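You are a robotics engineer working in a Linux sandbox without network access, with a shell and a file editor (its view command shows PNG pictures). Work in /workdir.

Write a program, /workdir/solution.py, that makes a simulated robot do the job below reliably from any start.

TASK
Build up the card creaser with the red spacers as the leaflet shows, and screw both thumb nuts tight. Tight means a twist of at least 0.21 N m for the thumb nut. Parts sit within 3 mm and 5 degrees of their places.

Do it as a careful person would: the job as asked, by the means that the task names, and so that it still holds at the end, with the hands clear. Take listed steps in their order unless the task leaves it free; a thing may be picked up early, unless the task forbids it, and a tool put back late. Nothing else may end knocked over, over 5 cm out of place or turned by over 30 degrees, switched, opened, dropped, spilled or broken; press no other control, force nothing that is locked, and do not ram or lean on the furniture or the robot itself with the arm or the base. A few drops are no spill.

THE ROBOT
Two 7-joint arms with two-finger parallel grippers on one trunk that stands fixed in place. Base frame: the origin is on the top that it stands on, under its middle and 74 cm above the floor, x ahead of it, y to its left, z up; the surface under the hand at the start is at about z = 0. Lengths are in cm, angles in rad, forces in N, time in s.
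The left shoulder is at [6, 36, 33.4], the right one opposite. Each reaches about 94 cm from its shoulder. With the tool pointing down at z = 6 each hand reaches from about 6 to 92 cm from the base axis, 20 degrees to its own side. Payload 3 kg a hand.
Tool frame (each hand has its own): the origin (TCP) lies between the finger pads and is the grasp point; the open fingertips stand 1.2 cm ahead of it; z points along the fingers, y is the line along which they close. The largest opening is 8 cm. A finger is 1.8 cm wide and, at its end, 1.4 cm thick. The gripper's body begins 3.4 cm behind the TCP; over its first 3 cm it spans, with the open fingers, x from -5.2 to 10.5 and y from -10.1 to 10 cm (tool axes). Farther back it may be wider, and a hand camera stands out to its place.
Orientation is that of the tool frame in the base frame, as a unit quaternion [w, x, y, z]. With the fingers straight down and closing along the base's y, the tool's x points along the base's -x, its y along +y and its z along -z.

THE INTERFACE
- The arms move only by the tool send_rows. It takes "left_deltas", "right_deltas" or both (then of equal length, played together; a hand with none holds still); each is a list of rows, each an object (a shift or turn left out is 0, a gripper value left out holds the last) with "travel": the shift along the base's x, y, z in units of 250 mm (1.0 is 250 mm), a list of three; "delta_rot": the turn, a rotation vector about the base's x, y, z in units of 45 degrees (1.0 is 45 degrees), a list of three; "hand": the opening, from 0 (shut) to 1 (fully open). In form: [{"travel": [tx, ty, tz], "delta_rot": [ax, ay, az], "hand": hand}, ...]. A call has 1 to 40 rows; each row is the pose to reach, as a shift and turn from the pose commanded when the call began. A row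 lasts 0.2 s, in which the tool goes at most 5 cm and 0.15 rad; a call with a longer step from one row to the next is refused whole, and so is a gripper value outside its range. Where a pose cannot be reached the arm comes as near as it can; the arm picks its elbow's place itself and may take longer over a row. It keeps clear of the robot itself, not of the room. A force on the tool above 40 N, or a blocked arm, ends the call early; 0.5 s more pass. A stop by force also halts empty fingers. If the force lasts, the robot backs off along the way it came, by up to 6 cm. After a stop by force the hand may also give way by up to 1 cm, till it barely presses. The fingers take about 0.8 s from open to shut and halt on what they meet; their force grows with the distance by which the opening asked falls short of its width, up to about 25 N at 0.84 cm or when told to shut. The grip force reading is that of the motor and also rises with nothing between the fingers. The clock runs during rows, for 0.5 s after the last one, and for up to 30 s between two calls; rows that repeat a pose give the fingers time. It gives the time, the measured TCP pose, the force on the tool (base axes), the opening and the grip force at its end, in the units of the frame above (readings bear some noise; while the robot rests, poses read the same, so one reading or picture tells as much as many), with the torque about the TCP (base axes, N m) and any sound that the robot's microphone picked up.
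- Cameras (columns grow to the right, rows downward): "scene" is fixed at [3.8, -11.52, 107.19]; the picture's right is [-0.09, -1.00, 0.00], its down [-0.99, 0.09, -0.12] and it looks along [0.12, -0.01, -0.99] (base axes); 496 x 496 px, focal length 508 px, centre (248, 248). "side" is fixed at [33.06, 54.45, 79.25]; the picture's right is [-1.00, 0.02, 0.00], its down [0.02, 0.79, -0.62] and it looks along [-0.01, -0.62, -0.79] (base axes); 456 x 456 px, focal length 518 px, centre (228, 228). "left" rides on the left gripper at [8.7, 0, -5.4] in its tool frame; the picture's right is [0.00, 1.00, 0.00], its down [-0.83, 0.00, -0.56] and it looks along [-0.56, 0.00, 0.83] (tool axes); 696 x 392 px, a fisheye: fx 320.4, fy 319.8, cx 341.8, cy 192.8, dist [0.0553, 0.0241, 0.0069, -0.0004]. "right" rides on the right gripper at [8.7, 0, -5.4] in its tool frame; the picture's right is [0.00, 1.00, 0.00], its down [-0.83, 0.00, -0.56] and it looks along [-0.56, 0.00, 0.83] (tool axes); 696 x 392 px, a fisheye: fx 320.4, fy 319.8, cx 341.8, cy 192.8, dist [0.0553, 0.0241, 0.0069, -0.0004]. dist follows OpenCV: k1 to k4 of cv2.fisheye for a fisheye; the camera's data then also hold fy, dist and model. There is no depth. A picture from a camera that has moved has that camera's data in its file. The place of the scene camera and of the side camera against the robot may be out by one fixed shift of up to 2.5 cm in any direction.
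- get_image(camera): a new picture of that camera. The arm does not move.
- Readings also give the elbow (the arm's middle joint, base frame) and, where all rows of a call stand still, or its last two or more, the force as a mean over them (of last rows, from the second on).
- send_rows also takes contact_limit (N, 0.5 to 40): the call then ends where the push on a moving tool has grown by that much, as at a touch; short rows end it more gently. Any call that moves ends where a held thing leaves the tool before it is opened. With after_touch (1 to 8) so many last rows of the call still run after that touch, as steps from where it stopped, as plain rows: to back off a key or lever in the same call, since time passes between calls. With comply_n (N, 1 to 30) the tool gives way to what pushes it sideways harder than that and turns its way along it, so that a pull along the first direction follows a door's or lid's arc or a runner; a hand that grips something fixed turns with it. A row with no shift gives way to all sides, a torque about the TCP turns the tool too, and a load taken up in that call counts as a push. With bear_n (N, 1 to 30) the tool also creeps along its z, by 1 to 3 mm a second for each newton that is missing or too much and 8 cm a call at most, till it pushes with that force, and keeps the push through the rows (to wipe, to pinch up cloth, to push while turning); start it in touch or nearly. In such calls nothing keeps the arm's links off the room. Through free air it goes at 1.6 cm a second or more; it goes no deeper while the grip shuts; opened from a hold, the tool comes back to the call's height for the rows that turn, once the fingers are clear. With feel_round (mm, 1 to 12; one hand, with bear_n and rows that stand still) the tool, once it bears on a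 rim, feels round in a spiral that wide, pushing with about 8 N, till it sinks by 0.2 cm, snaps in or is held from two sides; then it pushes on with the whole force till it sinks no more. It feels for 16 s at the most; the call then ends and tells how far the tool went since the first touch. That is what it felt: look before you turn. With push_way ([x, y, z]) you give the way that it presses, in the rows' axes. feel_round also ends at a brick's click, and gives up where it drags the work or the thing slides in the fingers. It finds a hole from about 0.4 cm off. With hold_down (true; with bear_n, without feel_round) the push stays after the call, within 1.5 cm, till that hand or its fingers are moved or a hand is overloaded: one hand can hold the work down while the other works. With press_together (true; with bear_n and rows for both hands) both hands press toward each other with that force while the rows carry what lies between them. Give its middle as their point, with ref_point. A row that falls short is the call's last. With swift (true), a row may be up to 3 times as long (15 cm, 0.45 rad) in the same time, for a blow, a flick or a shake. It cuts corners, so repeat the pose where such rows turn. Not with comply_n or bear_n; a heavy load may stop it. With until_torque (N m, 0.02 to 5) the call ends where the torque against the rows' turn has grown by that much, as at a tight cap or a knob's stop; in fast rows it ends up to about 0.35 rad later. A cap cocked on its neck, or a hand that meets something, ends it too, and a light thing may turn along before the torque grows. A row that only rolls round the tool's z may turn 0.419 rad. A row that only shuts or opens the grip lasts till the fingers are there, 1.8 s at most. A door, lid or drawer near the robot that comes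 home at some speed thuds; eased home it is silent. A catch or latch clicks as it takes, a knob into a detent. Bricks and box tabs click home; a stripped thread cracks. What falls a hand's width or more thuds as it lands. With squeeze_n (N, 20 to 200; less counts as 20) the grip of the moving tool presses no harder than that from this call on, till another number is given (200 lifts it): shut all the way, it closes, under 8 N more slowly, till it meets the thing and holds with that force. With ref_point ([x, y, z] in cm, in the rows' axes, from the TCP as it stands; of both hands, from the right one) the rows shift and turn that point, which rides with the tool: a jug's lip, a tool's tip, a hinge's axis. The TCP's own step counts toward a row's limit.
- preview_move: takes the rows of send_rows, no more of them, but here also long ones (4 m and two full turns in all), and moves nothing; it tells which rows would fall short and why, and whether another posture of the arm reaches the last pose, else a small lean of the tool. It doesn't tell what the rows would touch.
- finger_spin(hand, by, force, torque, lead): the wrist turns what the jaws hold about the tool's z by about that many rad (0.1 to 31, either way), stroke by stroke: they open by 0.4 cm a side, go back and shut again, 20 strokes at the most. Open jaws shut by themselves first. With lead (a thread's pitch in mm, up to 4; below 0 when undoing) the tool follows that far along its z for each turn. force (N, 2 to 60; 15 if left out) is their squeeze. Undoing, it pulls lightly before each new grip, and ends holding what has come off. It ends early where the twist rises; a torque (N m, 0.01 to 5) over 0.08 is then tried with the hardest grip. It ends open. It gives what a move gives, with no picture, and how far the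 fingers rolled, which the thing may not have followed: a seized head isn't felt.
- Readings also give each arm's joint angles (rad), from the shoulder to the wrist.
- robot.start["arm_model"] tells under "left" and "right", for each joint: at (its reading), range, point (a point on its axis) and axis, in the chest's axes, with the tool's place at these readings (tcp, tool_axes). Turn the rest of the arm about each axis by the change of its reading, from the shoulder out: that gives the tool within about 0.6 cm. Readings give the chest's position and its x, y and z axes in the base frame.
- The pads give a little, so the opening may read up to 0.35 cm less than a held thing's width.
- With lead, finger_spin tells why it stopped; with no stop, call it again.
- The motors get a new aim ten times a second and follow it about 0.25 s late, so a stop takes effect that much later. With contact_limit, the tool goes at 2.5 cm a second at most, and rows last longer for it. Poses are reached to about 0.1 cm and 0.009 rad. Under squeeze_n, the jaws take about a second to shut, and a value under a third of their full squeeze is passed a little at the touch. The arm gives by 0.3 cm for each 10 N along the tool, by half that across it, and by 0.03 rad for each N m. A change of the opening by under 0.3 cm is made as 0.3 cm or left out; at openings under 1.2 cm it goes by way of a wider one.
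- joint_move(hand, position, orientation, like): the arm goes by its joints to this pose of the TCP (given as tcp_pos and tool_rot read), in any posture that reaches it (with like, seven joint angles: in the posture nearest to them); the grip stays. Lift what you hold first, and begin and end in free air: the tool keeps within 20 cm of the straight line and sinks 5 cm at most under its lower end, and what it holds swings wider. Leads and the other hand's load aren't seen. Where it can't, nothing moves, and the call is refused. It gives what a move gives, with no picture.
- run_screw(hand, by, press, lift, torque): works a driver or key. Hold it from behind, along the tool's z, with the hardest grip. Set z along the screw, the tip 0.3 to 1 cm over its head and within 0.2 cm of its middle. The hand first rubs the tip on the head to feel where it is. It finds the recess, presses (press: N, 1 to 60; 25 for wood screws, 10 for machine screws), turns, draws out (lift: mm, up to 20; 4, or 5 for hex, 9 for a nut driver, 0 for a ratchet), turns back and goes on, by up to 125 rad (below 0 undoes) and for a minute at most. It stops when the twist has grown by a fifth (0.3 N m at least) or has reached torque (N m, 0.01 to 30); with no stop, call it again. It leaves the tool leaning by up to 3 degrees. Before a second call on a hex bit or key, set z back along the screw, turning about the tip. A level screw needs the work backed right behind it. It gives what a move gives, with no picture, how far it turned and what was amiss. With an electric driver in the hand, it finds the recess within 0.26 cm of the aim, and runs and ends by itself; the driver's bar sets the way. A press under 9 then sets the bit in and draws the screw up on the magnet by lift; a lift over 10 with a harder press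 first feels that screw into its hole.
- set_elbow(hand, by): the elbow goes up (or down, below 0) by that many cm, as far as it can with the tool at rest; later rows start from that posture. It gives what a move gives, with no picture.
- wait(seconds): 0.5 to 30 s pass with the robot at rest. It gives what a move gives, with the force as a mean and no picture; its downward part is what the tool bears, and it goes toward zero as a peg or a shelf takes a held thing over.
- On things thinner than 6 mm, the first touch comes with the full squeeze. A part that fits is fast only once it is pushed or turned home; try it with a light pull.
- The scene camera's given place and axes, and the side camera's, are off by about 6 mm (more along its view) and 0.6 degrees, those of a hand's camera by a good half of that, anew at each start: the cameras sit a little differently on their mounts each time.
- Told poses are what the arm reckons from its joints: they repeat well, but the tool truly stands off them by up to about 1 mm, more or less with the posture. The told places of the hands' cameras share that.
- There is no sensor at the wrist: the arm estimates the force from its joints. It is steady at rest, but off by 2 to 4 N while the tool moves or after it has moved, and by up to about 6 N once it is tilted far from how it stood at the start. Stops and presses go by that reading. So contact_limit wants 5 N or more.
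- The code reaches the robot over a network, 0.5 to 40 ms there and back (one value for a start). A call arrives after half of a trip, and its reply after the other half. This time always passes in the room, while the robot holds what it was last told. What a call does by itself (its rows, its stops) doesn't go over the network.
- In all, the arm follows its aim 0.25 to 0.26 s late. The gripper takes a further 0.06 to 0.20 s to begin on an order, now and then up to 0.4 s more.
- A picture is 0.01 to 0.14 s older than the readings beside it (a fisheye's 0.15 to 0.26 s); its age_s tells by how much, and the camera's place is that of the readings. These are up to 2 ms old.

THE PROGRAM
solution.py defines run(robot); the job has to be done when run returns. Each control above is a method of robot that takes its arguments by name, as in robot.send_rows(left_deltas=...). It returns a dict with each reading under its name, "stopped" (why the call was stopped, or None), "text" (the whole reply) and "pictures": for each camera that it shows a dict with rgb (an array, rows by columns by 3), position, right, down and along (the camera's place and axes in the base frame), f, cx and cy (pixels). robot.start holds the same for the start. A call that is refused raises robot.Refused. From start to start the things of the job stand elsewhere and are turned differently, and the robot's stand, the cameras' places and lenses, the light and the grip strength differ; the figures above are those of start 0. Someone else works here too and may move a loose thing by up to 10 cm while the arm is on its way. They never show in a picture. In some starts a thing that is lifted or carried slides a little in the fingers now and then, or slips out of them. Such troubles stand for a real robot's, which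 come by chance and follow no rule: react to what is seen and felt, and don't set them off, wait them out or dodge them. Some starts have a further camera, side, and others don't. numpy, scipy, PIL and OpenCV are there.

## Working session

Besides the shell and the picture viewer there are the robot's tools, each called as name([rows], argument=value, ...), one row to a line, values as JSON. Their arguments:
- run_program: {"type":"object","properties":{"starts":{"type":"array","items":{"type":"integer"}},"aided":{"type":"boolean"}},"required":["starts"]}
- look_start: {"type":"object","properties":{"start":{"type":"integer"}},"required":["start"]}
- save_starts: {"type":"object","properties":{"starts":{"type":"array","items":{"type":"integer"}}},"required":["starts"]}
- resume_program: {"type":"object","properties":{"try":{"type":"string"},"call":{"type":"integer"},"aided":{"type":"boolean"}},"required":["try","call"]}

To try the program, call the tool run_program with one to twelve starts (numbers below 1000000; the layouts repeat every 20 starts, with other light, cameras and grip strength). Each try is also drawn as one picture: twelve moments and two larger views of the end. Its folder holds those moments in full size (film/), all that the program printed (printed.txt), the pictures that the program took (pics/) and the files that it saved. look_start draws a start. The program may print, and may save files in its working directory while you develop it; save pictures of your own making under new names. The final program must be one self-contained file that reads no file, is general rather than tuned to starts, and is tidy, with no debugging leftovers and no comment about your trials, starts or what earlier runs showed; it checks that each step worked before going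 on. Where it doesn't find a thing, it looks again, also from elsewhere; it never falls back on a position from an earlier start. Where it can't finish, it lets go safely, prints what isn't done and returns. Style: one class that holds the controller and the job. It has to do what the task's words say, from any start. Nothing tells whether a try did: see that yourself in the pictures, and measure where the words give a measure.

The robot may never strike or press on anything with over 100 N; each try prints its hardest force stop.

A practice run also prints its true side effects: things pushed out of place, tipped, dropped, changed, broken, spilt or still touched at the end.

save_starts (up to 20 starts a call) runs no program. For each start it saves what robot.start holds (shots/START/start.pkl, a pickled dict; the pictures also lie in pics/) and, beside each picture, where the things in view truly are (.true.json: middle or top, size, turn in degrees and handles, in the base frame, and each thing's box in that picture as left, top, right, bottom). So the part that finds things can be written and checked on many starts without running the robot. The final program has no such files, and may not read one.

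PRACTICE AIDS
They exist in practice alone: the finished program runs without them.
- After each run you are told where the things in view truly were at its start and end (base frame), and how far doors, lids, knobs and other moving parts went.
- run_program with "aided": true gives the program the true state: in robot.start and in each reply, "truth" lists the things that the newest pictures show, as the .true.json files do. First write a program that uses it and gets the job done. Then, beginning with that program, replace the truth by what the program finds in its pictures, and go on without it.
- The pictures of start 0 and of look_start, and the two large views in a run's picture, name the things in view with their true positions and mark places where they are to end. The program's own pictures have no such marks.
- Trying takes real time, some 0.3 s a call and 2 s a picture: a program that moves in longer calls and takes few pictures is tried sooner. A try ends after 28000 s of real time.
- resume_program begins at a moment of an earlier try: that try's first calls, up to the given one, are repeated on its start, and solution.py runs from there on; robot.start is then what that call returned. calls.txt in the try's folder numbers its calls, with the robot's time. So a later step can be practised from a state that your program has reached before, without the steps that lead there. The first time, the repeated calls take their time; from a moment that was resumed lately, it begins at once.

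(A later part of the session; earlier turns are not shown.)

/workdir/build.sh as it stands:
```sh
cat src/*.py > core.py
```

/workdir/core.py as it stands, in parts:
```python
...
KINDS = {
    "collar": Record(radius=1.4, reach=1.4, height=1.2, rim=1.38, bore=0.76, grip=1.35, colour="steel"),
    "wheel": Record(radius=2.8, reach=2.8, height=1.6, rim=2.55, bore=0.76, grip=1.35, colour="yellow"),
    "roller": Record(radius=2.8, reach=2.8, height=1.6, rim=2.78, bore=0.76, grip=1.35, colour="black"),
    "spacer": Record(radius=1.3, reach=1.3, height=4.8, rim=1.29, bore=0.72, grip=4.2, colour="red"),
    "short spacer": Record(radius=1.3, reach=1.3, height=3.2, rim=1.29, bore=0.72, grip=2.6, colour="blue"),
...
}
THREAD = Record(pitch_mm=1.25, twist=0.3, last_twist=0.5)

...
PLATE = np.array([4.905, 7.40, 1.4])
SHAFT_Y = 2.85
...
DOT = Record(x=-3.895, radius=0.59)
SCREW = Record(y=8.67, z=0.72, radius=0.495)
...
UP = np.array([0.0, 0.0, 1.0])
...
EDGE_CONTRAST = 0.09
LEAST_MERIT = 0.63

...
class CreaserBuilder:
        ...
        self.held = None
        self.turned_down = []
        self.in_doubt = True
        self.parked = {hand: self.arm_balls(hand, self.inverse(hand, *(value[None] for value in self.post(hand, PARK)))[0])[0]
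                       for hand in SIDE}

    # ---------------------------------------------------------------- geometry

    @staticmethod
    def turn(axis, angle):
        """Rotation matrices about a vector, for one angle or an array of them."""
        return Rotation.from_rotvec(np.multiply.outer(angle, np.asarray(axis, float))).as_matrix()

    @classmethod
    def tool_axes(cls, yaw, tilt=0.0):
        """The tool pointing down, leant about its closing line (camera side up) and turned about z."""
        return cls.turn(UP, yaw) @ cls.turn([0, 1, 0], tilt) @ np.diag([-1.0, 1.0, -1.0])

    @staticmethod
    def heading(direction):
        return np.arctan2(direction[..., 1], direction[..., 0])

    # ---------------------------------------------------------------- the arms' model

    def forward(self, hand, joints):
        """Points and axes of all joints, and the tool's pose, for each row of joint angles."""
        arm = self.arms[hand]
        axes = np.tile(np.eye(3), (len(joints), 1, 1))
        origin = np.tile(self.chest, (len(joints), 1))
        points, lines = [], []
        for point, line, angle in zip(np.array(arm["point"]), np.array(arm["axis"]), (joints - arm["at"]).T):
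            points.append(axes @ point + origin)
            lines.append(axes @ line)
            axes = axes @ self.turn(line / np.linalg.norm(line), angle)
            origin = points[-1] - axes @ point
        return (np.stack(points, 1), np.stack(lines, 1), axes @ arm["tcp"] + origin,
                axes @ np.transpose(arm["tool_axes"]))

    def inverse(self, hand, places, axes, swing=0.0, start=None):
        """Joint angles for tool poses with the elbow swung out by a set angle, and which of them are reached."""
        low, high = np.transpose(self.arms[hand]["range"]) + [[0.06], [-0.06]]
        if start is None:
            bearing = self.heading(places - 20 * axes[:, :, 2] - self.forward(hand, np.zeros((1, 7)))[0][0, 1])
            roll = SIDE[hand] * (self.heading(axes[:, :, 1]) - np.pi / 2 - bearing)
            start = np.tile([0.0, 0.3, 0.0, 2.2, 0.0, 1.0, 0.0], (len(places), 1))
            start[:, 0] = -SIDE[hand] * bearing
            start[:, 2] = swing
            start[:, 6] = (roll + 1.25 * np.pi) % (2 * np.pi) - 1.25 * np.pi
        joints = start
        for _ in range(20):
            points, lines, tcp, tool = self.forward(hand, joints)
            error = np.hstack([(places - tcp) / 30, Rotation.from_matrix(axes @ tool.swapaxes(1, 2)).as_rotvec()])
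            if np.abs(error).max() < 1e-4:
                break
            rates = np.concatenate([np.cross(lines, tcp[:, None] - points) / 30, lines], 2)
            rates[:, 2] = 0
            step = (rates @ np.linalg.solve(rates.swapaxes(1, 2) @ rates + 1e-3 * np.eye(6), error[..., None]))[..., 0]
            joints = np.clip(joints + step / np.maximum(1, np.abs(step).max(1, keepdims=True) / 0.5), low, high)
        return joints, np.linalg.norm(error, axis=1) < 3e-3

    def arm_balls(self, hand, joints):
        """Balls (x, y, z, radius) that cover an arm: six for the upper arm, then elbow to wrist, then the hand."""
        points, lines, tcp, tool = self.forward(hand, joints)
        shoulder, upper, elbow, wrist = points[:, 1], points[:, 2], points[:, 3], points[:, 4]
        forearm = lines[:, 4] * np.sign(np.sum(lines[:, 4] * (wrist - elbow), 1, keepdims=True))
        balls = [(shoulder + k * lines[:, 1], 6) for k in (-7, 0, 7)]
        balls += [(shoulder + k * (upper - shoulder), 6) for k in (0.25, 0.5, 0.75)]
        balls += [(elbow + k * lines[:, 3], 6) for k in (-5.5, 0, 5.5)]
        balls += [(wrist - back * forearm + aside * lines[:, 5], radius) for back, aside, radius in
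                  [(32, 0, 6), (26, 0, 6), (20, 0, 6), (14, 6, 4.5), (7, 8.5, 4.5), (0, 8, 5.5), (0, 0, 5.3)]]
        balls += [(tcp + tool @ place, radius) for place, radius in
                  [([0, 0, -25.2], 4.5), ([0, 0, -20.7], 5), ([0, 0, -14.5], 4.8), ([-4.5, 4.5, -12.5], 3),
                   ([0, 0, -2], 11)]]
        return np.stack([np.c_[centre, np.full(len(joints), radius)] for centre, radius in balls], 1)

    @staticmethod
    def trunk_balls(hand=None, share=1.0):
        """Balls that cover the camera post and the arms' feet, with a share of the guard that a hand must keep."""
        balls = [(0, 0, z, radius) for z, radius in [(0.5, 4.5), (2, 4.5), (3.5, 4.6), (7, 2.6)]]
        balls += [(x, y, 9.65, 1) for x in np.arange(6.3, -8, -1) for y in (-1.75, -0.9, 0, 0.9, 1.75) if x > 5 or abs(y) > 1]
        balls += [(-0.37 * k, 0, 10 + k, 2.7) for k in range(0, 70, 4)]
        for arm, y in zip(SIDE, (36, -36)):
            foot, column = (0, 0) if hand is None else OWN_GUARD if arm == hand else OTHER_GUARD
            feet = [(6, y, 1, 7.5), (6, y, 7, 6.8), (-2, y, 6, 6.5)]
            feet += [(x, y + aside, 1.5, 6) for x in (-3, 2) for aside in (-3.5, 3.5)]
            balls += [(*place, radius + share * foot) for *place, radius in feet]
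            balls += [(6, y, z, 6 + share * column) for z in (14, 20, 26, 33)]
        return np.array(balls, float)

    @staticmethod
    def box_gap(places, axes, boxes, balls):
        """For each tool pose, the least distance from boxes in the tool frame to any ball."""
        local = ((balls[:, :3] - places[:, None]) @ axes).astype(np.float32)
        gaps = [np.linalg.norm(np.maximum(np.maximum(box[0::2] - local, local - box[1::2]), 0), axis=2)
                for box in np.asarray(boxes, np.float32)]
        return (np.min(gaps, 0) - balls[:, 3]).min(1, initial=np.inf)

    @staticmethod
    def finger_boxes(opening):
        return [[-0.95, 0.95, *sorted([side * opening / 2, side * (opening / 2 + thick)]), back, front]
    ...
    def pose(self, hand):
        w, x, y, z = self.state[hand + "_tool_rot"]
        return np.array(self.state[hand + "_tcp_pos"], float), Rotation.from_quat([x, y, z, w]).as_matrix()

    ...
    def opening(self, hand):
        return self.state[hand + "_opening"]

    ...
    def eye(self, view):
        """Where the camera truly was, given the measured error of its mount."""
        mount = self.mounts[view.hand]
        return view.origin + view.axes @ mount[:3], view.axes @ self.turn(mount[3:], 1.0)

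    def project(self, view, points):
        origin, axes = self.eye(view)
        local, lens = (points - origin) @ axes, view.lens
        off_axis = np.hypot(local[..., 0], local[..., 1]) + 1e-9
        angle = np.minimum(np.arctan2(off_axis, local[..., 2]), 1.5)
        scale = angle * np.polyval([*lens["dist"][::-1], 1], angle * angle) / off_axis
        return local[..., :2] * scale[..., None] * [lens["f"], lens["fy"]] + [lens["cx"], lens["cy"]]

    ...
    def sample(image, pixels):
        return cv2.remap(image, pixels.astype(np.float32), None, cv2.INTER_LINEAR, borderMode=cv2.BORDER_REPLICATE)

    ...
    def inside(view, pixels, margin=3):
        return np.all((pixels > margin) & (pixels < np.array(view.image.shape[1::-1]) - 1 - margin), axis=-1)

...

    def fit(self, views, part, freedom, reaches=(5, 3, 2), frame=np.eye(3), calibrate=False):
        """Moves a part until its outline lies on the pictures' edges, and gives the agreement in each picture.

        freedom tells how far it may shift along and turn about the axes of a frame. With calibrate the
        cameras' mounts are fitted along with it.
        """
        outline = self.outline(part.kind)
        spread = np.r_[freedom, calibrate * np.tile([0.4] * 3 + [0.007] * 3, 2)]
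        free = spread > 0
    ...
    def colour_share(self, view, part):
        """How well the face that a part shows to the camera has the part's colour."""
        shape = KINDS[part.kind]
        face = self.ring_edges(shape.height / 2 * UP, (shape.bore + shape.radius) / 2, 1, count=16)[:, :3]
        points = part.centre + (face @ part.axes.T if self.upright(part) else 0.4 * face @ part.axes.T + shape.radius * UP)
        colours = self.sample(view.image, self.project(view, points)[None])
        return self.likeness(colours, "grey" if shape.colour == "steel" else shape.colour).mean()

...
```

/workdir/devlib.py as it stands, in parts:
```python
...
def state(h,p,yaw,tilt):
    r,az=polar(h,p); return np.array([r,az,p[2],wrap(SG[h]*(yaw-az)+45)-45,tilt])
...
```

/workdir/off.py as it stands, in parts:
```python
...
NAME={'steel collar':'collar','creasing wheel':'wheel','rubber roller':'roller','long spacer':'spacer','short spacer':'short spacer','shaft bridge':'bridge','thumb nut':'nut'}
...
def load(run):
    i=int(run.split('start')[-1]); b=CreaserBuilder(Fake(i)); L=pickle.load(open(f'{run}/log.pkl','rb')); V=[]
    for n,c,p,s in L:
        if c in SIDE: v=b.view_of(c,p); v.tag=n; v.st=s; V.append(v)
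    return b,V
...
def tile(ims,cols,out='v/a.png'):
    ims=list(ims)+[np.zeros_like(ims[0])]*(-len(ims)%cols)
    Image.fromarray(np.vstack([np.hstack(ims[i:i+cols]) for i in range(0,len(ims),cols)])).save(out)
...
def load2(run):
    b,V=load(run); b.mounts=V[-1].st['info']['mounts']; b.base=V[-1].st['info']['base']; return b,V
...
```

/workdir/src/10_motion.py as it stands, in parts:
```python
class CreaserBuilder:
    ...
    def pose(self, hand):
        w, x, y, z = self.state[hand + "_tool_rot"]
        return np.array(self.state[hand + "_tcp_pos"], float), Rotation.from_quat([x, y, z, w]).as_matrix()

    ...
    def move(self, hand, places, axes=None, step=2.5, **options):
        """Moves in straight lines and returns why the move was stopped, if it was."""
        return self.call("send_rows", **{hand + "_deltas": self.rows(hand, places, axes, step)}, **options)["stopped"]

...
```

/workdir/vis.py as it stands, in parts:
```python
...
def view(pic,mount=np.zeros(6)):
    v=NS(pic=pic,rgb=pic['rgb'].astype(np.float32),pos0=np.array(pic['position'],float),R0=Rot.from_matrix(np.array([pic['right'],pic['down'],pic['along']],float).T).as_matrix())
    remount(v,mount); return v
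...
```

View /workdir/v/a.png

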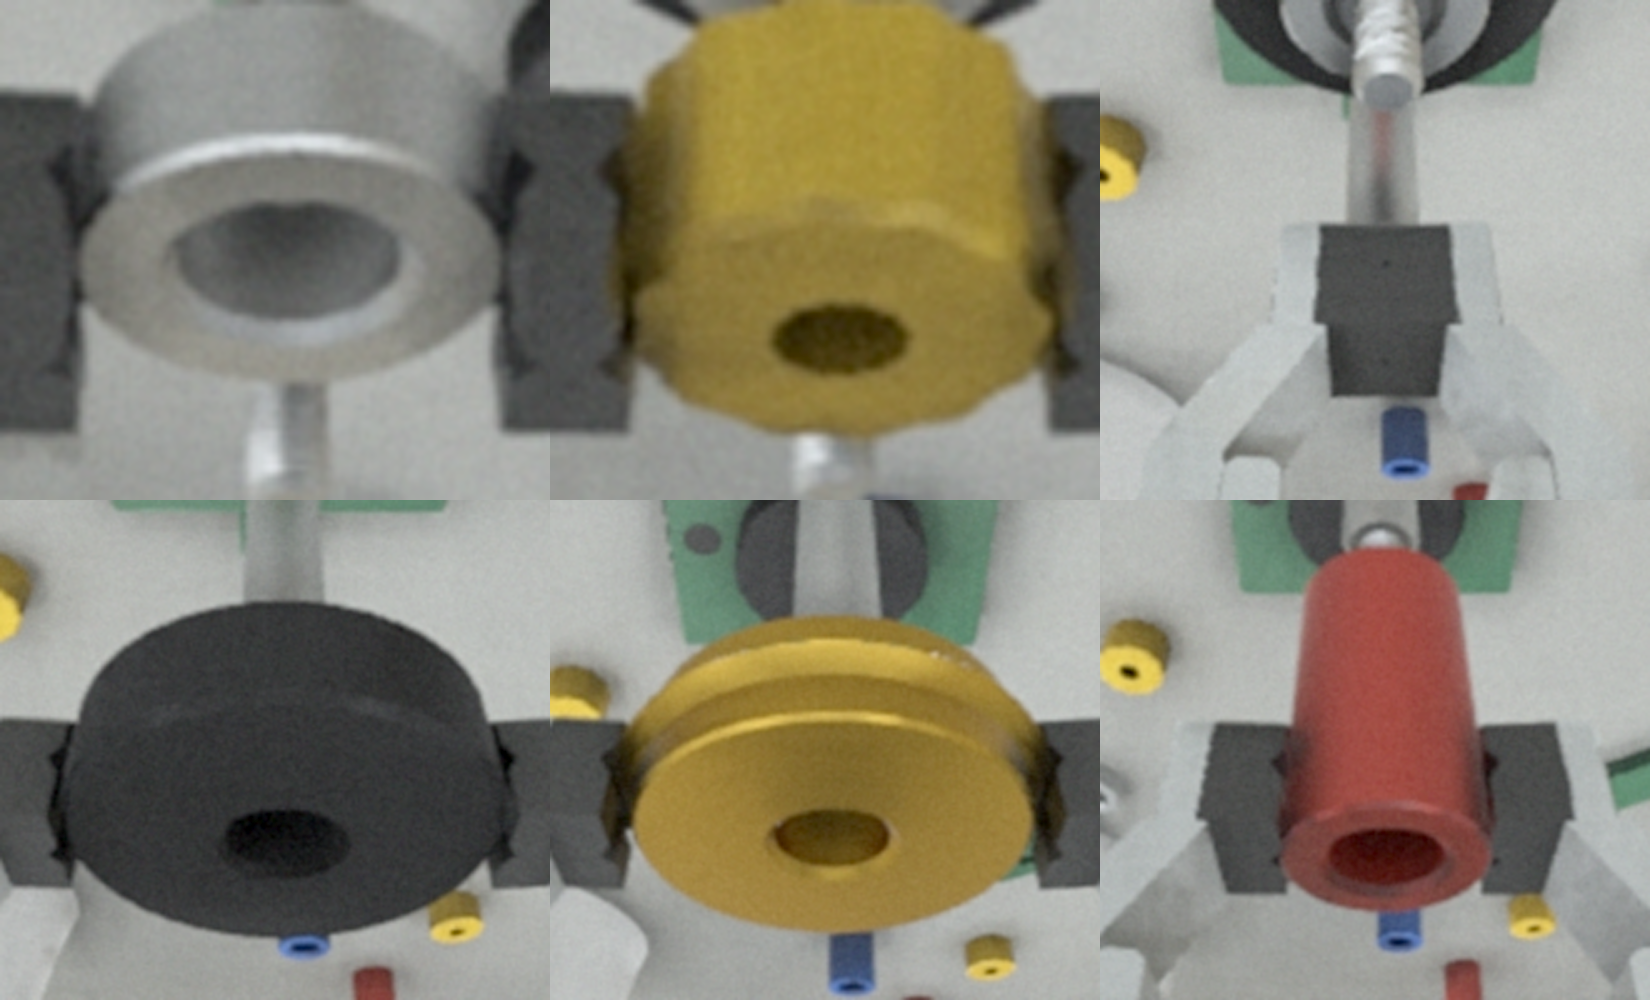

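```bash
cd /workdir; python3 - <<'E'
p='src/20_vision.py'; s=open(p).read()
a=s.index("    @staticmethod\n    def ring_edges"); b=s.index("    def fit(")
s=s[:a]+'''    @staticmethod
    def ring_edges(centre, radius, faces=((0, 1), (0, 1)), count=36):
        """A level circle: points, tangents, and the normals of the two faces that meet there (outward, upward)."""
        angles = np.arange(count) * 2 * np.pi / count
        outward = np.c_[np.cos(angles), np.sin(angles), np.zeros(count)]
        return np.hstack([centre + radius * outward, np.cross(UP, outward)] + [out * outward + up * UP for out, up in faces])

    @staticmethod
    def box_edges(half_x, half_y, height):
        """The long edges of a box's top and foot, in the same form."""
        edges = []
        for outward, along in [((1, 0, 0), (0, 1, 0)), ((0, 1, 0), (1, 0, 0))]:
            for side in (1, -1):
                size = np.array([half_x, half_y, 0])
                for share in np.linspace(-0.88, 0.88, int(1.5 * size @ along) + 6):
                    point = size * (side * np.array(outward) + share * np.array(along))
                    edges += [[*point + level * height / 2 * UP, *along, *level * UP, *side * np.array(outward)]
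                              for level in (1, -1)]
        return np.array(edges)

    def outline(self, kind):
        """The edges of a part or of the base about its middle, and how much each counts where it is no silhouette."""
        if kind == "base":
            rim = self.box_edges(*PLATE)
            marks = [([DOT.x, y, PLATE[2] / 2], DOT.radius) for y in (SHAFT_Y, -SHAFT_Y)]
            marks += [([0, y, SCREW.z - PLATE[2] / 2], SCREW.radius) for y in (SCREW.y, -SCREW.y)]
            groups = [(rim[rim[:, 2] > 0], 0)] + [(self.ring_edges(*mark, count=14), 1) for mark in marks]
        elif kind == "bridge":
            shape = KINDS[kind]
            groups = [(self.box_edges(shape.reach, shape.radius, shape.height), CREASE)]
            groups += [(self.ring_edges([x, 0, shape.height / 2], BRIDGE_HOLE, count=14), 1) for x in (SHAFT_Y, -SHAFT_Y)]
        else:
            half = np.array(PROFILES[kind])
            corners = np.vstack([half, half[::-1] * [1, -1]])
            normals = (np.roll(corners, -1, 0) - corners)[:, ::-1] * [-1, 1]
            groups = [(self.ring_edges(z * UP, radius, (normals[k - 1], normals[k]), 48 if radius > 1 else 24), CREASE)
                      for k, (radius, z) in enumerate(corners)]
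            for z in np.linspace(-0.75, 0.75, int(5 * half[-1, 1])) * half[-1, 1]:
                wall = self.ring_edges(z * UP, half[-1, 0], ((1, 0), (1, 0)), 72)
                outward, sideways = wall[:, 6:9], wall[:, 3:6] * np.tan(np.pi / 72)
                groups.append((np.c_[wall[:, :3], np.tile(UP, (72, 1)), outward + sideways, outward - sideways], 0))
        edges = np.vstack([np.c_[edges, np.full(len(edges), counts)] for edges, counts in groups])
        return Record(kind=kind, edges=edges)

    def visible_edges(self, outline, eye):
        """The points of an outline that the body itself does not hide from an eye, and how much each counts."""
        edges = outline.edges
        facing = [np.sum((eye - edges[:, :3]) * edges[:, k:k + 3], 1) > 0 for k in (6, 9)]
        counts = np.where(facing[0] ^ facing[1], 1, (facing[0] & facing[1]) * edges[:, 12])
        edges, counts = edges[counts > 0], counts[counts > 0]
        if outline.kind in PROFILES:
            rays = eye - edges[:, :3]
            rays = edges[:, None, :3] + np.geomspace(0.08, 5, 14)[:, None] * (rays / np.linalg.norm(rays, axis=1)[:, None])[:, None]
            radius, z = np.hypot(rays[..., 0], rays[..., 1]), np.abs(rays[..., 2])
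            radii, levels = np.transpose(PROFILES[outline.kind])
            inner = np.interp(z, levels[:2], radii[:2])
            outer = np.interp(z, levels[:1:-1], radii[:1:-1])
            free = ~np.any((z < levels[1] - 0.01) & (radius > inner + 0.01) & (radius < outer - 0.01), 1)
            edges, counts = edges[free], counts[free]
        return edges, counts

    def match_edges(self, view, outline, centre, axes, reach):
        """Seeks the picture's edge across each visible point of an outline, within some pixels."""
        edges, counts = self.visible_edges(outline, (self.eye(view)[0] - centre) @ axes)
        pixels = self.project(view, edges[:, :3] @ axes.T + centre)
        along = self.project(view, (edges[:, :3] + 0.01 * edges[:, 3:6]) @ axes.T + centre) - pixels
        along /= np.linalg.norm(along, axis=1, keepdims=True) + 1e-12
        across = along[:, ::-1] * [-1, 1]
        offsets = np.arange(-round(2 * reach) - 4, round(2 * reach) + 5) / 2
        lines = pixels[:, None] + across[:, None] * offsets[:, None]
        profile = sum(self.sample(view.image, lines + along[:, None] * k) for k in (-1, 0, 1)) / 3
        contrast = np.linalg.norm(profile[:, 4:] - profile[:, :-4], axis=2)
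        before, middle, after = contrast[:, :-4], contrast[:, 2:-2], contrast[:, 4:]
        worth = np.where((middle >= before) & (middle >= after), middle, 0) / (1 + (offsets[4:-4] / reach) ** 2)
        best = np.arange(len(pixels)), worth.argmax(1)
        bend = np.minimum(before[best] - 2 * middle[best] + after[best], -1e-6)
        shift = offsets[4:-4][best[1]] + np.clip(0.5 * (before[best] - after[best]) / bend, -0.5, 0.5)
        framed = self.inside(view, pixels, reach + 2)
        found = framed & (worth[best] > EDGE_CONTRAST)
        return Record(points=edges[found, :3], pixels=(pixels + across * shift[:, None])[found], across=across[found],
                      weight=(counts * np.minimum(1, middle[best] / (3 * EDGE_CONTRAST)))[found],
                      agreement=counts ** 2 @ (found & (np.abs(shift) < 1)) / (counts ** 2 @ np.maximum(framed, 0.5)))

'''+s[b:]
s=s.replace('''(shape.bore + shape.radius) / 2, 1, count=16)''','''0.75 * shape.radius, count=16)''')
open(p,'w').write(s)
p='src/00_head.py'; s=open(p).read()
s=s.replace('''THREAD =''','''BRIDGE_HOLE = 0.46
# The turned parts' upper halves, as radius and height from the bore outward.
PROFILES = {
    "collar": [(0.65, 0.48), (0.77, 0.6), (1.34, 0.6), (1.4, 0.54)],
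    "wheel": [(0.65, 0.68), (0.77, 0.8), (2.44, 0.8), (2.5, 0.74), (2.5, 0.3), (2.8, 0.04)],
    "roller": [(0.65, 0.68), (0.77, 0.8), (2.65, 0.8), (2.8, 0.65)],
    "spacer": [(0.65, 2.28), (0.77, 2.4), (1.25, 2.4), (1.3, 2.35)],
    "short spacer": [(0.65, 1.48), (0.77, 1.6), (1.25, 1.6), (1.3, 1.55)],
    "nut": [(0.41, 0.88), (0.43, 0.9), (1.3, 0.9), (1.36, 0.82)],
}
THREAD =''').replace("LEAST_MERIT","CREASE = 0.5\nLEAST_MERIT",1)
open(p,'w').write(s)
E
sh build.sh; cat > prof.py <<'E'
from off import *
import core,sys,re
def picks(runs):
    "pairs (far, near) of each pick"
    out=[]
    for run in runs:
        b,V=load2(run); T=open(run+'/trace.txt').read().split('\n'); kind=None
        for l in T:
            m=re.search(r'PICK (\w+)',l)
            if m: kind=m.group(1)
            m=re.search(r'fit pick \[(\d+), (\d+)\] \[([^\]]*)\]',l)
            if m:
                c=np.array(m.group(3).split(),float); c[2]=KINDS[kind].height/2; i,j=int(m.group(1)),int(m.group(2)); A=np.eye(3)
                b.state.update(V[j].st)
                if kind=='bridge': A=b.turn(UP,b.heading(b.pose(V[j].hand)[1][:,0]))
                out.append(Record(b=b,kind=kind,views=[V[i],V[j]],V=V,j=j,part=Record(kind=kind,centre=c,axes=A),run=run))
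    return out
def old():
    b,V=load('runs/005_start0'); b.base=b.fit(V,Record(kind='base',centre=np.r_[23.5,-3,.7],axes=np.eye(3)),[1,1,0,0,0,.1],(10,6,4,2,2),calibrate=True)
    W=load('runs/007_start0')[1]; out=[]
    for i,k in((0,'collar'),(6,'roller'),(12,'wheel'),(18,'spacer'),(24,'roller'),(30,'collar'),(42,'nut')):
        b.state.update(W[i+1].st); p=b.pose('left')[0]; t=min((t for t in W[i].st['truth'] if NAME.get(t['name'])==k),key=lambda t:np.linalg.norm(t['centre']-p))
        out.append(Record(b=b,kind=k,views=[W[i]],V=W,j=i+1,part=Record(kind=k,centre=np.array(t['centre'],float),axes=np.eye(3)),run='old'))
        if abs(b.opening('left')-2*KINDS[k].radius)>.5: out[-1].views.append(W[i+1])
    return out
def radial(P,kind):
    "mean offsets (mm, outward in the picture from the part's axis) per ring and per near/far side"
    rows={}
    for p in P:
        if p.kind!=kind: continue
        b=p.b; f=b.fit(p.views,p.part,[.2,.2,.1,0,0,0],(6,3,2)); p.fit=f
        for v,nm in zip(p.views,'FN'):
            o=b.outline(kind); m=b.match_edges(v,o,f.centre,f.axes,3); eye=b.eye(v)[0]-f.centre
            X=m.points; r=np.hypot(X[:,0],X[:,1]); u=np.c_[X[:,:2]/r[:,None],0*r]; px=b.project(v,X+f.centre)
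            d=np.sum((m.pixels-px)*m.across,1); g=np.sum((b.project(v,X+f.centre+.01*u)-px)*m.across,1)/.01
            side=u[:,:2]@eye[:2]/np.linalg.norm(eye[:2])
            for k in range(len(X)): rows.setdefault((round(r[k],2),round(X[k,2],2),'near' if side[k]>.5 else 'far' if side[k]<-.5 else 'side',nm),[]).append((d[k]*np.sign(g[k]),abs(g[k]),m.weight[k]))
        print(p.run[-8:],kind,f.centre,'dz %.2f'%(f.centre[2]-p.part.centre[2]),f.agreement)
    for k in sorted(rows):
        a=np.array(rows[k])
        if len(a)>=8 and (abs(k[1])>KINDS[kind].height/2-.25 or kind=='wheel'): print(k[0],k[1],k[2],k[3],len(a),'px %.2f +-%.2f'%(np.median(a[:,0]),1.48*np.median(abs(a[:,0]-np.median(a[:,0])))),'mm/px %.2f'%(10/np.median(a[:,1])),'w %.2f'%a[:,2].mean())
if __name__=='__main__':
    P=picks(glob.glob('runs/018*'))+old()
    for k in sys.argv[1:]: radial(P,k)
E
python3 prof.py collar wheel
```

```text
_start16 collar [27.25 10.29  0.55] dz -0.05 [0.68 0.72]
_start16 collar [39.37 -6.73  0.63] dz 0.03 [0.7  0.69]
8_start9 collar [14.39  2.61  0.6 ] dz -0.00 [0.7  0.71]
8_start9 collar [35.5   3.03  0.56] dz -0.04 [0.78 0.72]
8_start9 collar [35.01 -9.03  0.66] dz 0.06 [0.72 0.59]
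8_start8 collar [ 32.12 -10.92   0.67] dz 0.07 [0.75 0.71]
8_start8 collar [23.15  1.45  0.63] dz 0.03 [0.72 0.7 ]
old collar [33.39 -7.44  0.59] dz -0.01 [0.66 0.75]
old collar [25.21 13.47  0.55] dz -0.05 [0.77 0.69]
0.65 -0.48 far F 70 px 0.92 +-0.23 mm/px 0.60 w 0.98
0.65 -0.48 far N 39 px 1.46 +-1.26 mm/px 0.59 w 0.49
0.65 -0.48 side F 9 px 1.18 +-0.56 mm/px 0.55 w 0.98
0.65 0.48 far F 59 px 1.10 +-0.31 mm/px 0.59 w 0.49
0.65 0.48 far N 72 px 1.06 +-0.16 mm/px 0.57 w 0.49
0.65 0.48 near F 72 px 1.58 +-0.38 mm/px 0.54 w 1.00
0.65 0.48 near N 24 px 1.58 +-0.49 mm/px 0.40 w 0.95
0.65 0.48 side F 56 px 2.27 +-1.14 mm/px 0.50 w 0.69
0.65 0.48 side N 64 px 1.66 +-0.40 mm/px 0.34 w 0.60
0.77 0.6 far F 72 px 0.62 +-0.80 mm/px 0.59 w 0.50
0.77 0.6 far N 68 px 1.12 +-0.25 mm/px 0.59 w 0.46
0.77 0.6 near F 72 px 0.60 +-0.34 mm/px 0.53 w 0.50
0.77 0.6 near N 72 px 1.41 +-0.40 mm/px 0.46 w 0.80
0.77 0.6 side F 72 px 0.87 +-0.67 mm/px 0.49 w 0.50
0.77 0.6 side N 70 px 1.52 +-1.28 mm/px 0.34 w 0.48
1.34 -0.6 near N 40 px 0.12 +-0.19 mm/px 0.45 w 0.94
1.34 0.6 far F 144 px 0.25 +-0.26 mm/px 0.61 w 0.50
1.34 0.6 far N 135 px 0.03 +-0.15 mm/px 0.64 w 0.94
1.34 0.6 near F 144 px 0.67 +-0.74 mm/px 0.51 w 0.50
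1.34 0.6 near N 139 px -0.04 +-0.43 mm/px 0.42 w 0.48
1.34 0.6 side F 144 px 0.47 +-0.42 mm/px 0.49 w 0.50
1.34 0.6 side N 138 px 0.09 +-0.39 mm/px 0.33 w 0.49
1.4 -0.54 near F 134 px -0.28 +-0.32 mm/px 0.54 w 0.78
1.4 -0.54 near N 140 px 0.10 +-0.24 mm/px 0.42 w 0.83
1.4 -0.54 side F 43 px -0.02 +-0.34 mm/px 0.52 w 0.85
1.4 -0.54 side N 47 px 0.15 +-0.29 mm/px 0.34 w 1.00
1.4 -0.4 side F 16 px -0.16 +-0.60 mm/px 0.51 w 0.97
1.4 -0.4 side N 18 px 0.24 +-0.37 mm/px 0.34 w 1.00
1.4 0.4 side F 18 px -0.81 +-0.52 mm/px 0.49 w 1.00
1.4 0.4 side N 18 px -2.65 +-0.71 mm/px 0.32 w 0.97
1.4 0.54 far F 144 px -0.06 +-0.20 mm/px 0.62 w 1.00
1.4 0.54 near F 144 px -0.98 +-0.66 mm/px 0.51 w 0.50
1.4 0.54 near N 138 px 0.05 +-0.52 mm/px 0.42 w 0.47
1.4 0.54 side F 144 px -0.56 +-0.50 mm/px 0.50 w 0.84
1.4 0.54 side N 137 px -1.55 +-1.22 mm/px 0.33 w 0.80
8_start9 wheel [19.91 17.51  0.78] dz -0.02 [0.77 0.71]
8_start8 wheel [ 11.32 -13.03   0.81] dz 0.01 [0.78 0.74]
old wheel [32.59 14.65  0.76] dz -0.04 [0.75 0.7 ]
0.65 -0.68 far F 22 px 0.68 +-0.14 mm/px 0.63 w 1.00
0.65 0.68 far F 19 px 0.80 +-0.12 mm/px 0.59 w 0.50
0.65 0.68 far N 24 px 1.30 +-0.17 mm/px 0.60 w 0.50
0.65 0.68 near F 24 px 2.03 +-0.49 mm/px 0.55 w 1.00
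0.65 0.68 side F 19 px 1.75 +-1.17 mm/px 0.50 w 0.73
0.65 0.68 side N 24 px 1.84 +-0.44 mm/px 0.35 w 0.66
0.77 0.8 far F 24 px -2.15 +-0.69 mm/px 0.60 w 0.50
0.77 0.8 far N 22 px 1.22 +-0.32 mm/px 0.61 w 0.45
0.77 0.8 near F 24 px 1.05 +-0.52 mm/px 0.55 w 0.50
0.77 0.8 near N 24 px 1.05 +-0.20 mm/px 0.49 w 0.88
0.77 0.8 side F 24 px 0.88 +-0.89 mm/px 0.50 w 0.49
0.77 0.8 side N 24 px -1.40 +-2.86 mm/px 0.34 w 0.50
2.44 0.8 far F 48 px -0.19 +-0.30 mm/px 0.68 w 0.50
2.44 0.8 far N 48 px 0.10 +-0.09 mm/px 0.77 w 1.00
2.44 0.8 near F 48 px 0.98 +-0.78 mm/px 0.49 w 0.49
2.44 0.8 near N 47 px -0.26 +-0.57 mm/px 0.38 w 0.46
2.44 0.8 side F 48 px 0.07 +-0.34 mm/px 0.51 w 0.49
2.44 0.8 side N 48 px 0.13 +-0.29 mm/px 0.35 w 0.58
2.5 -0.74 near F 20 px -0.03 +-0.31 mm/px 0.53 w 1.00
2.5 -0.74 near N 48 px -0.11 +-0.21 mm/px 0.38 w 0.91
2.5 0.3 near F 48 px 0.70 +-0.15 mm/px 0.50 w 0.47
2.5 0.3 near N 40 px 2.01 +-0.38 mm/px 0.38 w 0.42
2.5 0.3 side F 15 px -1.63 +-0.95 mm/px 0.49 w 0.60
2.5 0.3 side N 10 px -1.68 +-2.32 mm/px 0.32 w 0.62
2.5 0.74 far F 48 px -0.37 +-0.29 mm/px 0.68 w 1.00
2.5 0.74 near F 48 px -0.72 +-0.78 mm/px 0.49 w 0.49
2.5 0.74 near N 48 px -0.10 +-0.33 mm/px 0.37 w 0.47
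2.5 0.74 side F 48 px -0.73 +-0.58 mm/px 0.52 w 0.88
2.5 0.74 side N 40 px -0.51 +-0.63 mm/px 0.33 w 0.86
2.8 -0.04 near F 48 px -0.16 +-0.18 mm/px 0.50 w 1.00
2.8 -0.04 near N 48 px -0.65 +-0.52 mm/px 0.36 w 0.99
2.8 -0.04 side F 9 px -0.09 +-0.22 mm/px 0.49 w 0.95
2.8 -0.04 side N 10 px -0.05 +-0.37 mm/px 0.32 w 0.77
2.8 0.04 near F 48 px 0.36 +-0.27 mm/px 0.50 w 0.50
2.8 0.04 near N 48 px 0.94 +-0.56 mm/px 0.36 w 0.50
2.8 0.04 side F 47 px -0.46 +-0.76 mm/px 0.53 w 0.88
2.8 0.04 side N 34 px -0.40 +-0.58 mm/px 0.34 w 0.59
```

```bash
cd /workdir; python3 - <<'E'
p='src/00_head.py'; s=open(p).read()
s=s.replace("(0.65, 0.48), (0.77","(0.72, 0.48), (0.84").replace("(0.65, 0.68), (0.77","(0.72, 0.68), (0.84").replace("(0.65, 2.28), (0.77","(0.72, 2.28), (0.84").replace("(0.65, 1.48), (0.77","(0.72, 1.48), (0.84").replace("(2.5, 0.3), (2.8, 0.04)","(2.5, 0.23), (2.8, 0.01)").replace("(1.25, 2.4), (1.3, 2.35)","(1.24, 2.4), (1.3, 2.34)").replace("(1.25, 1.6), (1.3, 1.55)","(1.24, 1.6), (1.3, 1.54)")
open(p,'w').write(s)
E
sh build.sh; python3 prof.py wheel roller spacer nut | grep -v side
```

```text
8_start9 wheel [19.91 17.5   0.79] dz -0.01 [0.84 0.88]
8_start8 wheel [ 11.31 -13.03   0.82] dz 0.02 [0.86 0.9 ]
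old wheel [32.6  14.65  0.77] dz -0.03 [0.81 0.87]
0.72 -0.68 far F 24 px -0.29 +-0.19 mm/px 0.63 w 0.95
0.72 0.68 far F 24 px -0.22 +-0.27 mm/px 0.60 w 0.50
0.72 0.68 far N 24 px 0.03 +-0.11 mm/px 0.60 w 0.50
0.72 0.68 near F 24 px 0.69 +-0.44 mm/px 0.55 w 1.00
0.84 0.8 far F 22 px -0.41 +-0.44 mm/px 0.61 w 0.45
0.84 0.8 far N 20 px 0.14 +-0.17 mm/px 0.61 w 0.42
0.84 0.8 near F 24 px -0.25 +-0.34 mm/px 0.54 w 0.50
0.84 0.8 near N 24 px -0.42 +-0.12 mm/px 0.48 w 0.88
2.44 0.8 far F 48 px -0.16 +-0.33 mm/px 0.68 w 0.50
2.44 0.8 far N 48 px 0.05 +-0.10 mm/px 0.77 w 1.00
2.44 0.8 near F 48 px 0.92 +-0.96 mm/px 0.49 w 0.49
2.44 0.8 near N 47 px -0.28 +-0.51 mm/px 0.38 w 0.47
2.5 -0.74 near F 34 px 0.11 +-0.75 mm/px 0.53 w 1.00
2.5 -0.74 near N 47 px -0.15 +-0.19 mm/px 0.38 w 0.91
2.5 0.23 near F 48 px 0.14 +-0.22 mm/px 0.50 w 0.46
2.5 0.23 near N 40 px 0.48 +-0.23 mm/px 0.38 w 0.44
2.5 0.74 far F 48 px -0.34 +-0.32 mm/px 0.68 w 1.00
2.5 0.74 near F 48 px -0.79 +-0.82 mm/px 0.49 w 0.49
2.5 0.74 near N 48 px -0.11 +-0.29 mm/px 0.37 w 0.47
2.8 -0.01 near F 48 px -0.07 +-0.19 mm/px 0.50 w 1.00
2.8 -0.01 near N 48 px -0.16 +-0.37 mm/px 0.36 w 0.99
2.8 0.01 near F 48 px 0.04 +-0.20 mm/px 0.50 w 0.50
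2.8 0.01 near N 48 px 0.21 +-0.33 mm/px 0.36 w 0.50
8_start9 roller [ 13.27 -16.39   0.8 ] dz 0.00 [0.81 0.82]
old roller [ 30.58 -14.35   0.75] dz -0.05 [0.81 0.64]
old roller [40.43 -9.86  0.79] dz -0.01 [0.79 0.76]
0.72 0.68 far F 24 px -0.15 +-0.41 mm/px 0.59 w 0.35
0.72 0.68 far N 16 px -0.38 +-0.34 mm/px 0.57 w 0.27
0.72 0.68 near F 20 px 0.20 +-0.75 mm/px 0.56 w 0.89
0.72 0.68 near N 8 px -0.32 +-0.17 mm/px 0.40 w 0.93
0.84 0.8 far F 23 px -0.59 +-0.73 mm/px 0.59 w 0.31
0.84 0.8 far N 18 px -0.33 +-0.22 mm/px 0.61 w 0.31
0.84 0.8 near F 21 px -1.13 +-0.60 mm/px 0.55 w 0.44
0.84 0.8 near N 24 px -0.24 +-0.47 mm/px 0.46 w 0.79
2.65 0.8 far F 48 px 0.58 +-0.21 mm/px 0.68 w 0.50
2.65 0.8 far N 43 px -0.03 +-0.16 mm/px 0.77 w 0.96
2.65 0.8 near F 19 px 0.72 +-0.22 mm/px 0.51 w 0.28
2.65 0.8 near N 18 px 1.40 +-0.30 mm/px 0.35 w 0.25
2.8 -0.65 near F 48 px -0.14 +-0.17 mm/px 0.54 w 0.99
2.8 -0.65 near N 48 px 0.46 +-0.44 mm/px 0.35 w 0.99
2.8 0.65 far F 48 px -0.00 +-0.15 mm/px 0.69 w 1.00
2.8 0.65 near F 36 px -0.12 +-0.82 mm/px 0.51 w 0.32
2.8 0.65 near N 13 px -0.58 +-0.26 mm/px 0.33 w 0.25
8_start9 spacer [20.94  9.7   2.34] dz -0.06 [0.8  0.85]
8_start9 spacer [20.92  9.72  2.33] dz -0.07 [0.7 0.8]
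8_start9 spacer [20.96  9.69  2.36] dz -0.04 [0.78 0.83]
8_start9 spacer [20.94  9.72  2.32] dz -0.08 [0.75 0.84]
8_start9 spacer [20.96  9.71  2.35] dz -0.05 [0.79 0.83]
8_start9 spacer [20.96  9.69  2.37] dz -0.03 [0.72 0.82]
8_start9 spacer [20.96  9.69  2.36] dz -0.04 [0.77 0.86]
8_start9 spacer [20.96  9.7   2.36] dz -0.04 [0.66 0.82]
old spacer [38.17 26.45  2.37] dz -0.03 [0.86 0.83]
0.72 2.28 far F 72 px -0.10 +-0.19 mm/px 0.59 w 0.50
0.72 2.28 far N 72 px -0.08 +-0.09 mm/px 0.61 w 0.49
0.72 2.28 near F 72 px -0.06 +-0.24 mm/px 0.53 w 1.00
0.72 2.28 near N 13 px -0.54 +-0.31 mm/px 0.39 w 1.00
0.84 2.4 far F 69 px -0.12 +-0.18 mm/px 0.59 w 0.44
0.84 2.4 far N 64 px 0.04 +-0.09 mm/px 0.64 w 0.49
0.84 2.4 near F 72 px -1.07 +-0.31 mm/px 0.52 w 0.50
0.84 2.4 near N 72 px -0.46 +-0.23 mm/px 0.48 w 0.89
1.24 2.4 far F 144 px -0.00 +-0.21 mm/px 0.61 w 0.50
1.24 2.4 far N 144 px -0.02 +-0.07 mm/px 0.67 w 1.00
1.24 2.4 near F 131 px 0.43 +-0.89 mm/px 0.51 w 0.40
1.24 2.4 near N 137 px 0.05 +-0.43 mm/px 0.45 w 0.33
1.3 -2.34 near F 102 px 0.13 +-0.28 mm/px 0.62 w 0.54
1.3 -2.34 near N 117 px 0.08 +-0.33 mm/px 0.48 w 0.62
1.3 2.34 far F 144 px -0.24 +-0.25 mm/px 0.61 w 1.00
1.3 2.34 near F 136 px -0.64 +-1.34 mm/px 0.51 w 0.40
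1.3 2.34 near N 119 px -0.26 +-0.50 mm/px 0.44 w 0.33
old nut [ 13.68 -14.23   0.88] dz -0.02 [0.85 0.77]
0.41 0.88 far F 8 px 0.19 +-0.11 mm/px 0.60 w 0.50
0.41 0.88 far N 8 px 0.81 +-0.17 mm/px 0.58 w 0.50
0.41 0.88 near F 8 px -0.22 +-0.15 mm/px 0.57 w 1.00
0.43 0.9 far F 8 px -0.28 +-0.10 mm/px 0.60 w 0.50
0.43 0.9 far N 8 px -0.03 +-0.16 mm/px 0.58 w 0.50
0.43 0.9 near F 8 px -0.42 +-0.15 mm/px 0.57 w 0.50
0.43 0.9 near N 8 px -0.39 +-0.13 mm/px 0.51 w 0.94
1.3 -0.9 near N 10 px -0.24 +-0.85 mm/px 0.45 w 0.60
1.3 0.9 far F 16 px 0.05 +-0.30 mm/px 0.63 w 0.50
1.3 0.9 far N 16 px -0.43 +-0.46 mm/px 0.66 w 1.00
1.3 0.9 near F 16 px 2.04 +-0.95 mm/px 0.54 w 0.50
1.3 0.9 near N 8 px -0.32 +-0.67 mm/px 0.45 w 0.38
1.36 -0.82 near F 16 px 0.25 +-0.56 mm/px 0.58 w 0.56
1.36 -0.82 near N 14 px -0.38 +-0.70 mm/px 0.44 w 0.39
1.36 0.82 far F 16 px -0.03 +-0.36 mm/px 0.64 w 1.00
1.36 0.82 near F 16 px 0.26 +-0.89 mm/px 0.54 w 0.50
1.36 0.82 near N 11 px 1.61 +-0.72 mm/px 0.44 w 0.41
```

```bash
cd /workdir; python3 - <<'E'
p='src/00_head.py'; s=open(p).read()
s=s.replace("(2.65, 0.8), (2.8, 0.65)","(2.68, 0.8), (2.8, 0.68)").replace("(2.5, 0.23)","(2.5, 0.21)").replace("(0.41, 0.88), (0.43, 0.9)","(0.4, 0.89), (0.41, 0.9)")
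open(p,'w').write(s)
import pickle,numpy as np
np.set_printoptions(precision=2,suppress=True,linewidth=200,sign='+',floatmode='fixed')
C=pickle.load(open('runs/018_start9/calls.pkl','rb')); last={}
for n,c in enumerate(C,1):
    for h in('left','right'):
        if h+'_tcp_pos' not in c[2]: continue
        p=np.array(c[2][h+'_tcp_pos'])
        if c[0]=='send_rows' and h+'_deltas' in c[1] and (105<n<133 or 158<n<188):
            R=c[1][h+'_deltas']; t=np.array(R[-1].get('travel',[0,0,0]))*250
            print(n,len(R),'asked',t,'got',(p-last[h])*10,'err',(p-last[h])*10-t,np.array(c[2][h+'_force']),'S' if c[2]['stopped'] else '')
        elif c[0]=='wait' and (105<n<133) and h=='right': print(n,'wait',(p-last[h])*10)
        last[h]=p
E
sh build.sh; cat t2.py
```

```text
107 2 asked [ +0.30  +0.04 -16.24] got [ +0.10  +0.00 -16.60] err [-0.20 -0.04 -0.36] [-0.60 -1.10 -0.90] 
108 36 asked [ +0.20  +0.04 -46.26] got [ +0.10  +0.70 -22.80] err [ -0.10  +0.66 +23.46] [-1.40 +0.10 +0.20] S
109 6 asked [ +0.10  -0.66 +29.16] got [ +0.20  -1.60 +29.10] err [+0.10 -0.94 -0.06] [-0.50 +0.40 -1.00] 
110 wait [+0.00 +0.00 -0.10]
112 1 asked [-0.10 +0.94 -5.84] got [+0.70 +0.60 -6.00] err [+0.80 -0.34 -0.16] [-0.30 -0.10 +0.00] 
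113 1 asked [-0.80 +0.34 +0.16] got [-1.50 +0.20 -0.30] err [-0.70 -0.14 -0.46] [-0.40 +0.50 -0.20] 
114 1 asked [+0.70 +0.14 +0.46] got [+1.10 +1.20 +0.90] err [+0.40 +1.06 +0.44] [+0.00 +0.10 -0.80] 
115 1 asked [-0.40 -1.06 -0.44] got [+0.00 -1.10 +0.10] err [+0.40 -0.04 +0.54] [+0.10 -0.30 -0.80] 
116 37 asked [ -0.40  +0.04 -47.16] got [ -1.10  +0.00 -23.60] err [ -0.70  -0.04 +23.56] [-1.30 +1.10 -0.90] S
117 6 asked [ +0.70  +0.04 +29.06] got [ +1.50  -0.90 +28.80] err [+0.80 -0.94 -0.26] [+0.80 +0.40 -1.80] 
118 wait [-0.10 +0.00 -0.20]
120 1 asked [-0.70 -0.56 -5.54] got [-1.50 +0.10 -5.90] err [-0.80 +0.66 -0.36] [+0.30 -0.40 +0.00] 
121 1 asked [+0.80 -0.66 +0.36] got [+1.20 -0.90 +0.90] err [+0.40 -0.24 +0.54] [-0.80 -0.80 -0.60] 
122 1 asked [-0.40 +0.24 -0.54] got [-0.10 +0.00 -0.30] err [+0.30 -0.24 +0.24] [-1.20 +0.00 -0.50] 
123 1 asked [-0.30 +0.24 -0.24] got [-0.20 +0.90 -0.40] err [+0.10 +0.66 -0.16] [-1.70 -0.70 +0.10] 
124 36 asked [ -0.10  -0.66 -46.46] got [ +0.00  -0.90 -21.10] err [ +0.10  -0.24 +25.36] [-0.50 -1.30 -0.10] S
125 6 asked [ -0.10  +0.24 +27.26] got [ -0.50  +0.30 +26.90] err [-0.40 +0.06 -0.36] [-1.70 +0.00 -1.80] 
126 wait [+0.10 +0.00 -0.10]
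128 1 asked [+0.30 +2.94 -5.55] got [-0.10 +3.20 -5.30] err [-0.40 +0.26 +0.25] [-0.40 -2.00 -1.00] 
129 1 asked [+0.40 -0.26 -0.25] got [+1.00 -0.20 -0.20] err [+0.60 +0.06 +0.05] [-0.40 -1.80 -0.50] 
130 1 asked [-0.60 -0.06 -0.05] got [-1.10 -1.00 -0.10] err [-0.50 -0.94 -0.05] [+0.10 -0.60 -0.20] 
131 1 asked [+0.50 +0.94 +0.05] got [+1.20 +1.20 +0.00] err [+0.70 +0.26 -0.05] [-0.70 -1.20 -0.60] 
132 36 asked [ -0.70  -0.26 -46.56] got [ -1.50  -0.70 -46.30] err [-0.80 -0.44 +0.26] [-1.30 +0.00 -0.80] 
159 2 asked [ -0.11  +3.44 -13.33] got [ -0.10  +3.00 -13.30] err [+0.01 -0.44 +0.03] [-0.50 +0.70 +1.00] 
160 1 asked [-0.01 +0.44 -0.03] got [-0.10 +0.00 -0.10] err [-0.09 -0.44 -0.07] [-0.60 +0.80 +1.20] 
161 1 asked [+0.09 +0.44 +0.07] got [+0.20 +1.00 -0.30] err [+0.11 +0.56 -0.37] [-0.30 +0.80 +1.10] 
162 1 asked [-0.11 -0.56 +0.37] got [+0.20 -1.00 +0.90] err [+0.31 -0.44 +0.53] [+0.40 +0.50 +1.30] 
163 36 asked [ -0.31  +0.44 -45.81] got [ +0.00  -0.50 -25.60] err [ +0.31  -0.94 +20.21] [-0.10 +0.10 +3.20] S
164 7 asked [ -0.31  +0.94 +31.07] got [ -1.00  +1.80 +31.20] err [-0.69 +0.86 +0.13] [-0.30 +0.30 +0.90] 
167 1 asked [+0.59 -0.86 -5.93] got [+0.90 -0.70 -5.60] err [+0.31 +0.16 +0.33] [-1.00 +0.70 +1.60] 
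168 1 asked [-0.31 -0.16 -0.33] got [+0.00 +0.00 -0.10] err [+0.31 +0.16 +0.23] [-0.70 +0.50 +1.80] 
169 1 asked [-0.31 -0.16 -0.23] got [-1.30 -0.20 -0.30] err [-0.99 -0.04 -0.07] [-0.30 +0.90 +1.40] 
170 1 asked [+0.99 +0.04 +0.07] got [+1.40 +0.10 +0.20] err [+0.41 +0.06 +0.13] [-0.20 +0.80 +1.60] 
171 35 asked [ -0.41  -0.06 -45.41] got [ +0.10  -0.90 -25.10] err [ +0.51  -0.84 +20.31] [+0.20 +0.00 +2.00] S
172 7 asked [ -0.51  +0.84 +30.97] got [ -0.60  +0.80 +30.20] err [-0.09 -0.04 -0.77] [-0.60 +1.90 +3.00] 
175 1 asked [+0.09 +1.44 -5.04] got [+0.20 +2.20 -4.40] err [+0.11 +0.76 +0.64] [-0.40 +2.10 +2.30] 
176 1 asked [-0.11 -0.76 -0.64] got [-0.20 -1.10 -1.10] err [-0.09 -0.34 -0.46] [+0.00 +2.20 +2.40] 
177 1 asked [+0.09 +0.34 +0.46] got [-0.20 +0.00 +1.10] err [-0.29 -0.34 +0.64] [+0.00 +2.10 +2.20] 
178 1 asked [+0.29 +0.34 -0.64] got [+0.10 -0.20 -1.30] err [-0.19 -0.54 -0.66] [+0.50 +2.00 +2.10] 
179 35 asked [ +0.19  +0.54 -44.51] got [ +0.20  -0.90 -12.90] err [ +0.01  -1.44 +31.61] [+1.00 -3.70 +1.20] S
180 4 asked [ -0.01  +1.44 +19.56] got [ +0.20  +3.00 +20.10] err [+0.21 +1.56 +0.54] [+0.00 -0.50 +1.70] 
183 1 asked [-0.31 -4.45 -6.23] got [-0.70 -4.50 -6.60] err [-0.39 -0.05 -0.37] [-0.70 +1.40 +2.40] 
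184 1 asked [+0.39 +0.05 +0.37] got [+1.10 +0.10 +0.80] err [+0.71 +0.05 +0.43] [-0.30 +1.50 +2.10] 
185 1 asked [-0.71 -0.05 -0.43] got [-1.00 -0.10 +0.00] err [-0.29 -0.05 +0.43] [-0.30 +0.70 +3.00] 
186 1 asked [+0.29 +0.05 -0.43] got [+0.10 -0.10 -0.10] err [-0.19 -0.15 +0.33] [-0.30 +0.60 +3.20] 
187 36 asked [ +0.19  +0.15 -45.71] got [ +0.20  -1.40 -30.60] err [ +0.01  -1.55 +15.11] [+0.80 -4.20 +1.70] S
from off import *
import sys
R={k:[[],[]] for k in KINDS}
for run in SURV:
    b,V=load(run); t=time.time(); b.mounts,b.base=pickle.load(open(run+'/cal.pkl','rb'))
    S=[v for h in SIDE for v in [v for v in V if v.hand==h and v.tag=='survey'][:3]]
    T=truths(V); b.leaflet=b.find_leaflet(S); lt=[t for t in T if 'leaflet' in t['name']]
    print(run[-7:],b.leaflet.foot,np.degrees(b.heading(b.leaflet.axes[:,0])).round(),round(b.leaflet.score,3),[(t['centre'],t['yaw']+90,t['size']) for t in lt],'%.1f'%(time.time()-t),end=' ')
    for k in KINDS:
        C=b.candidates(S,k); tk=[np.array(t['centre']) for t in T if NAME.get(t['name'])==k]
        for c in tk:
            m=[p for p in C if np.linalg.norm(p.centre-c)<1]
            if m: R[k][0].append((m[0].merit,np.linalg.norm(m[0].centre-c)))
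            else: print('MISS',k,c,end=' ')
        for p in C:
            if all(np.linalg.norm(p.centre-c)>1 for c in tk):
                o=min(T,key=lambda t:np.linalg.norm(p.centre[:2]-t['centre'][:2])); R[k][1].append((round(p.merit,2),run[-2:],p.centre[:2].round().tolist(),o['name'][-6:] if np.linalg.norm(p.centre[:2]-o['centre'][:2])<3 else ''))
    print('%.1f'%(time.time()-t))
for k,(a,f) in R.items():
    a=np.array(a); print(k,len(a),'merit',np.sort(a[:,0])[:5],'err',np.sort(a[:,1])[-4:],'\n   false',[(float(x[0]),*x[1:]) for x in sorted(f,reverse=True)[:5]])
```

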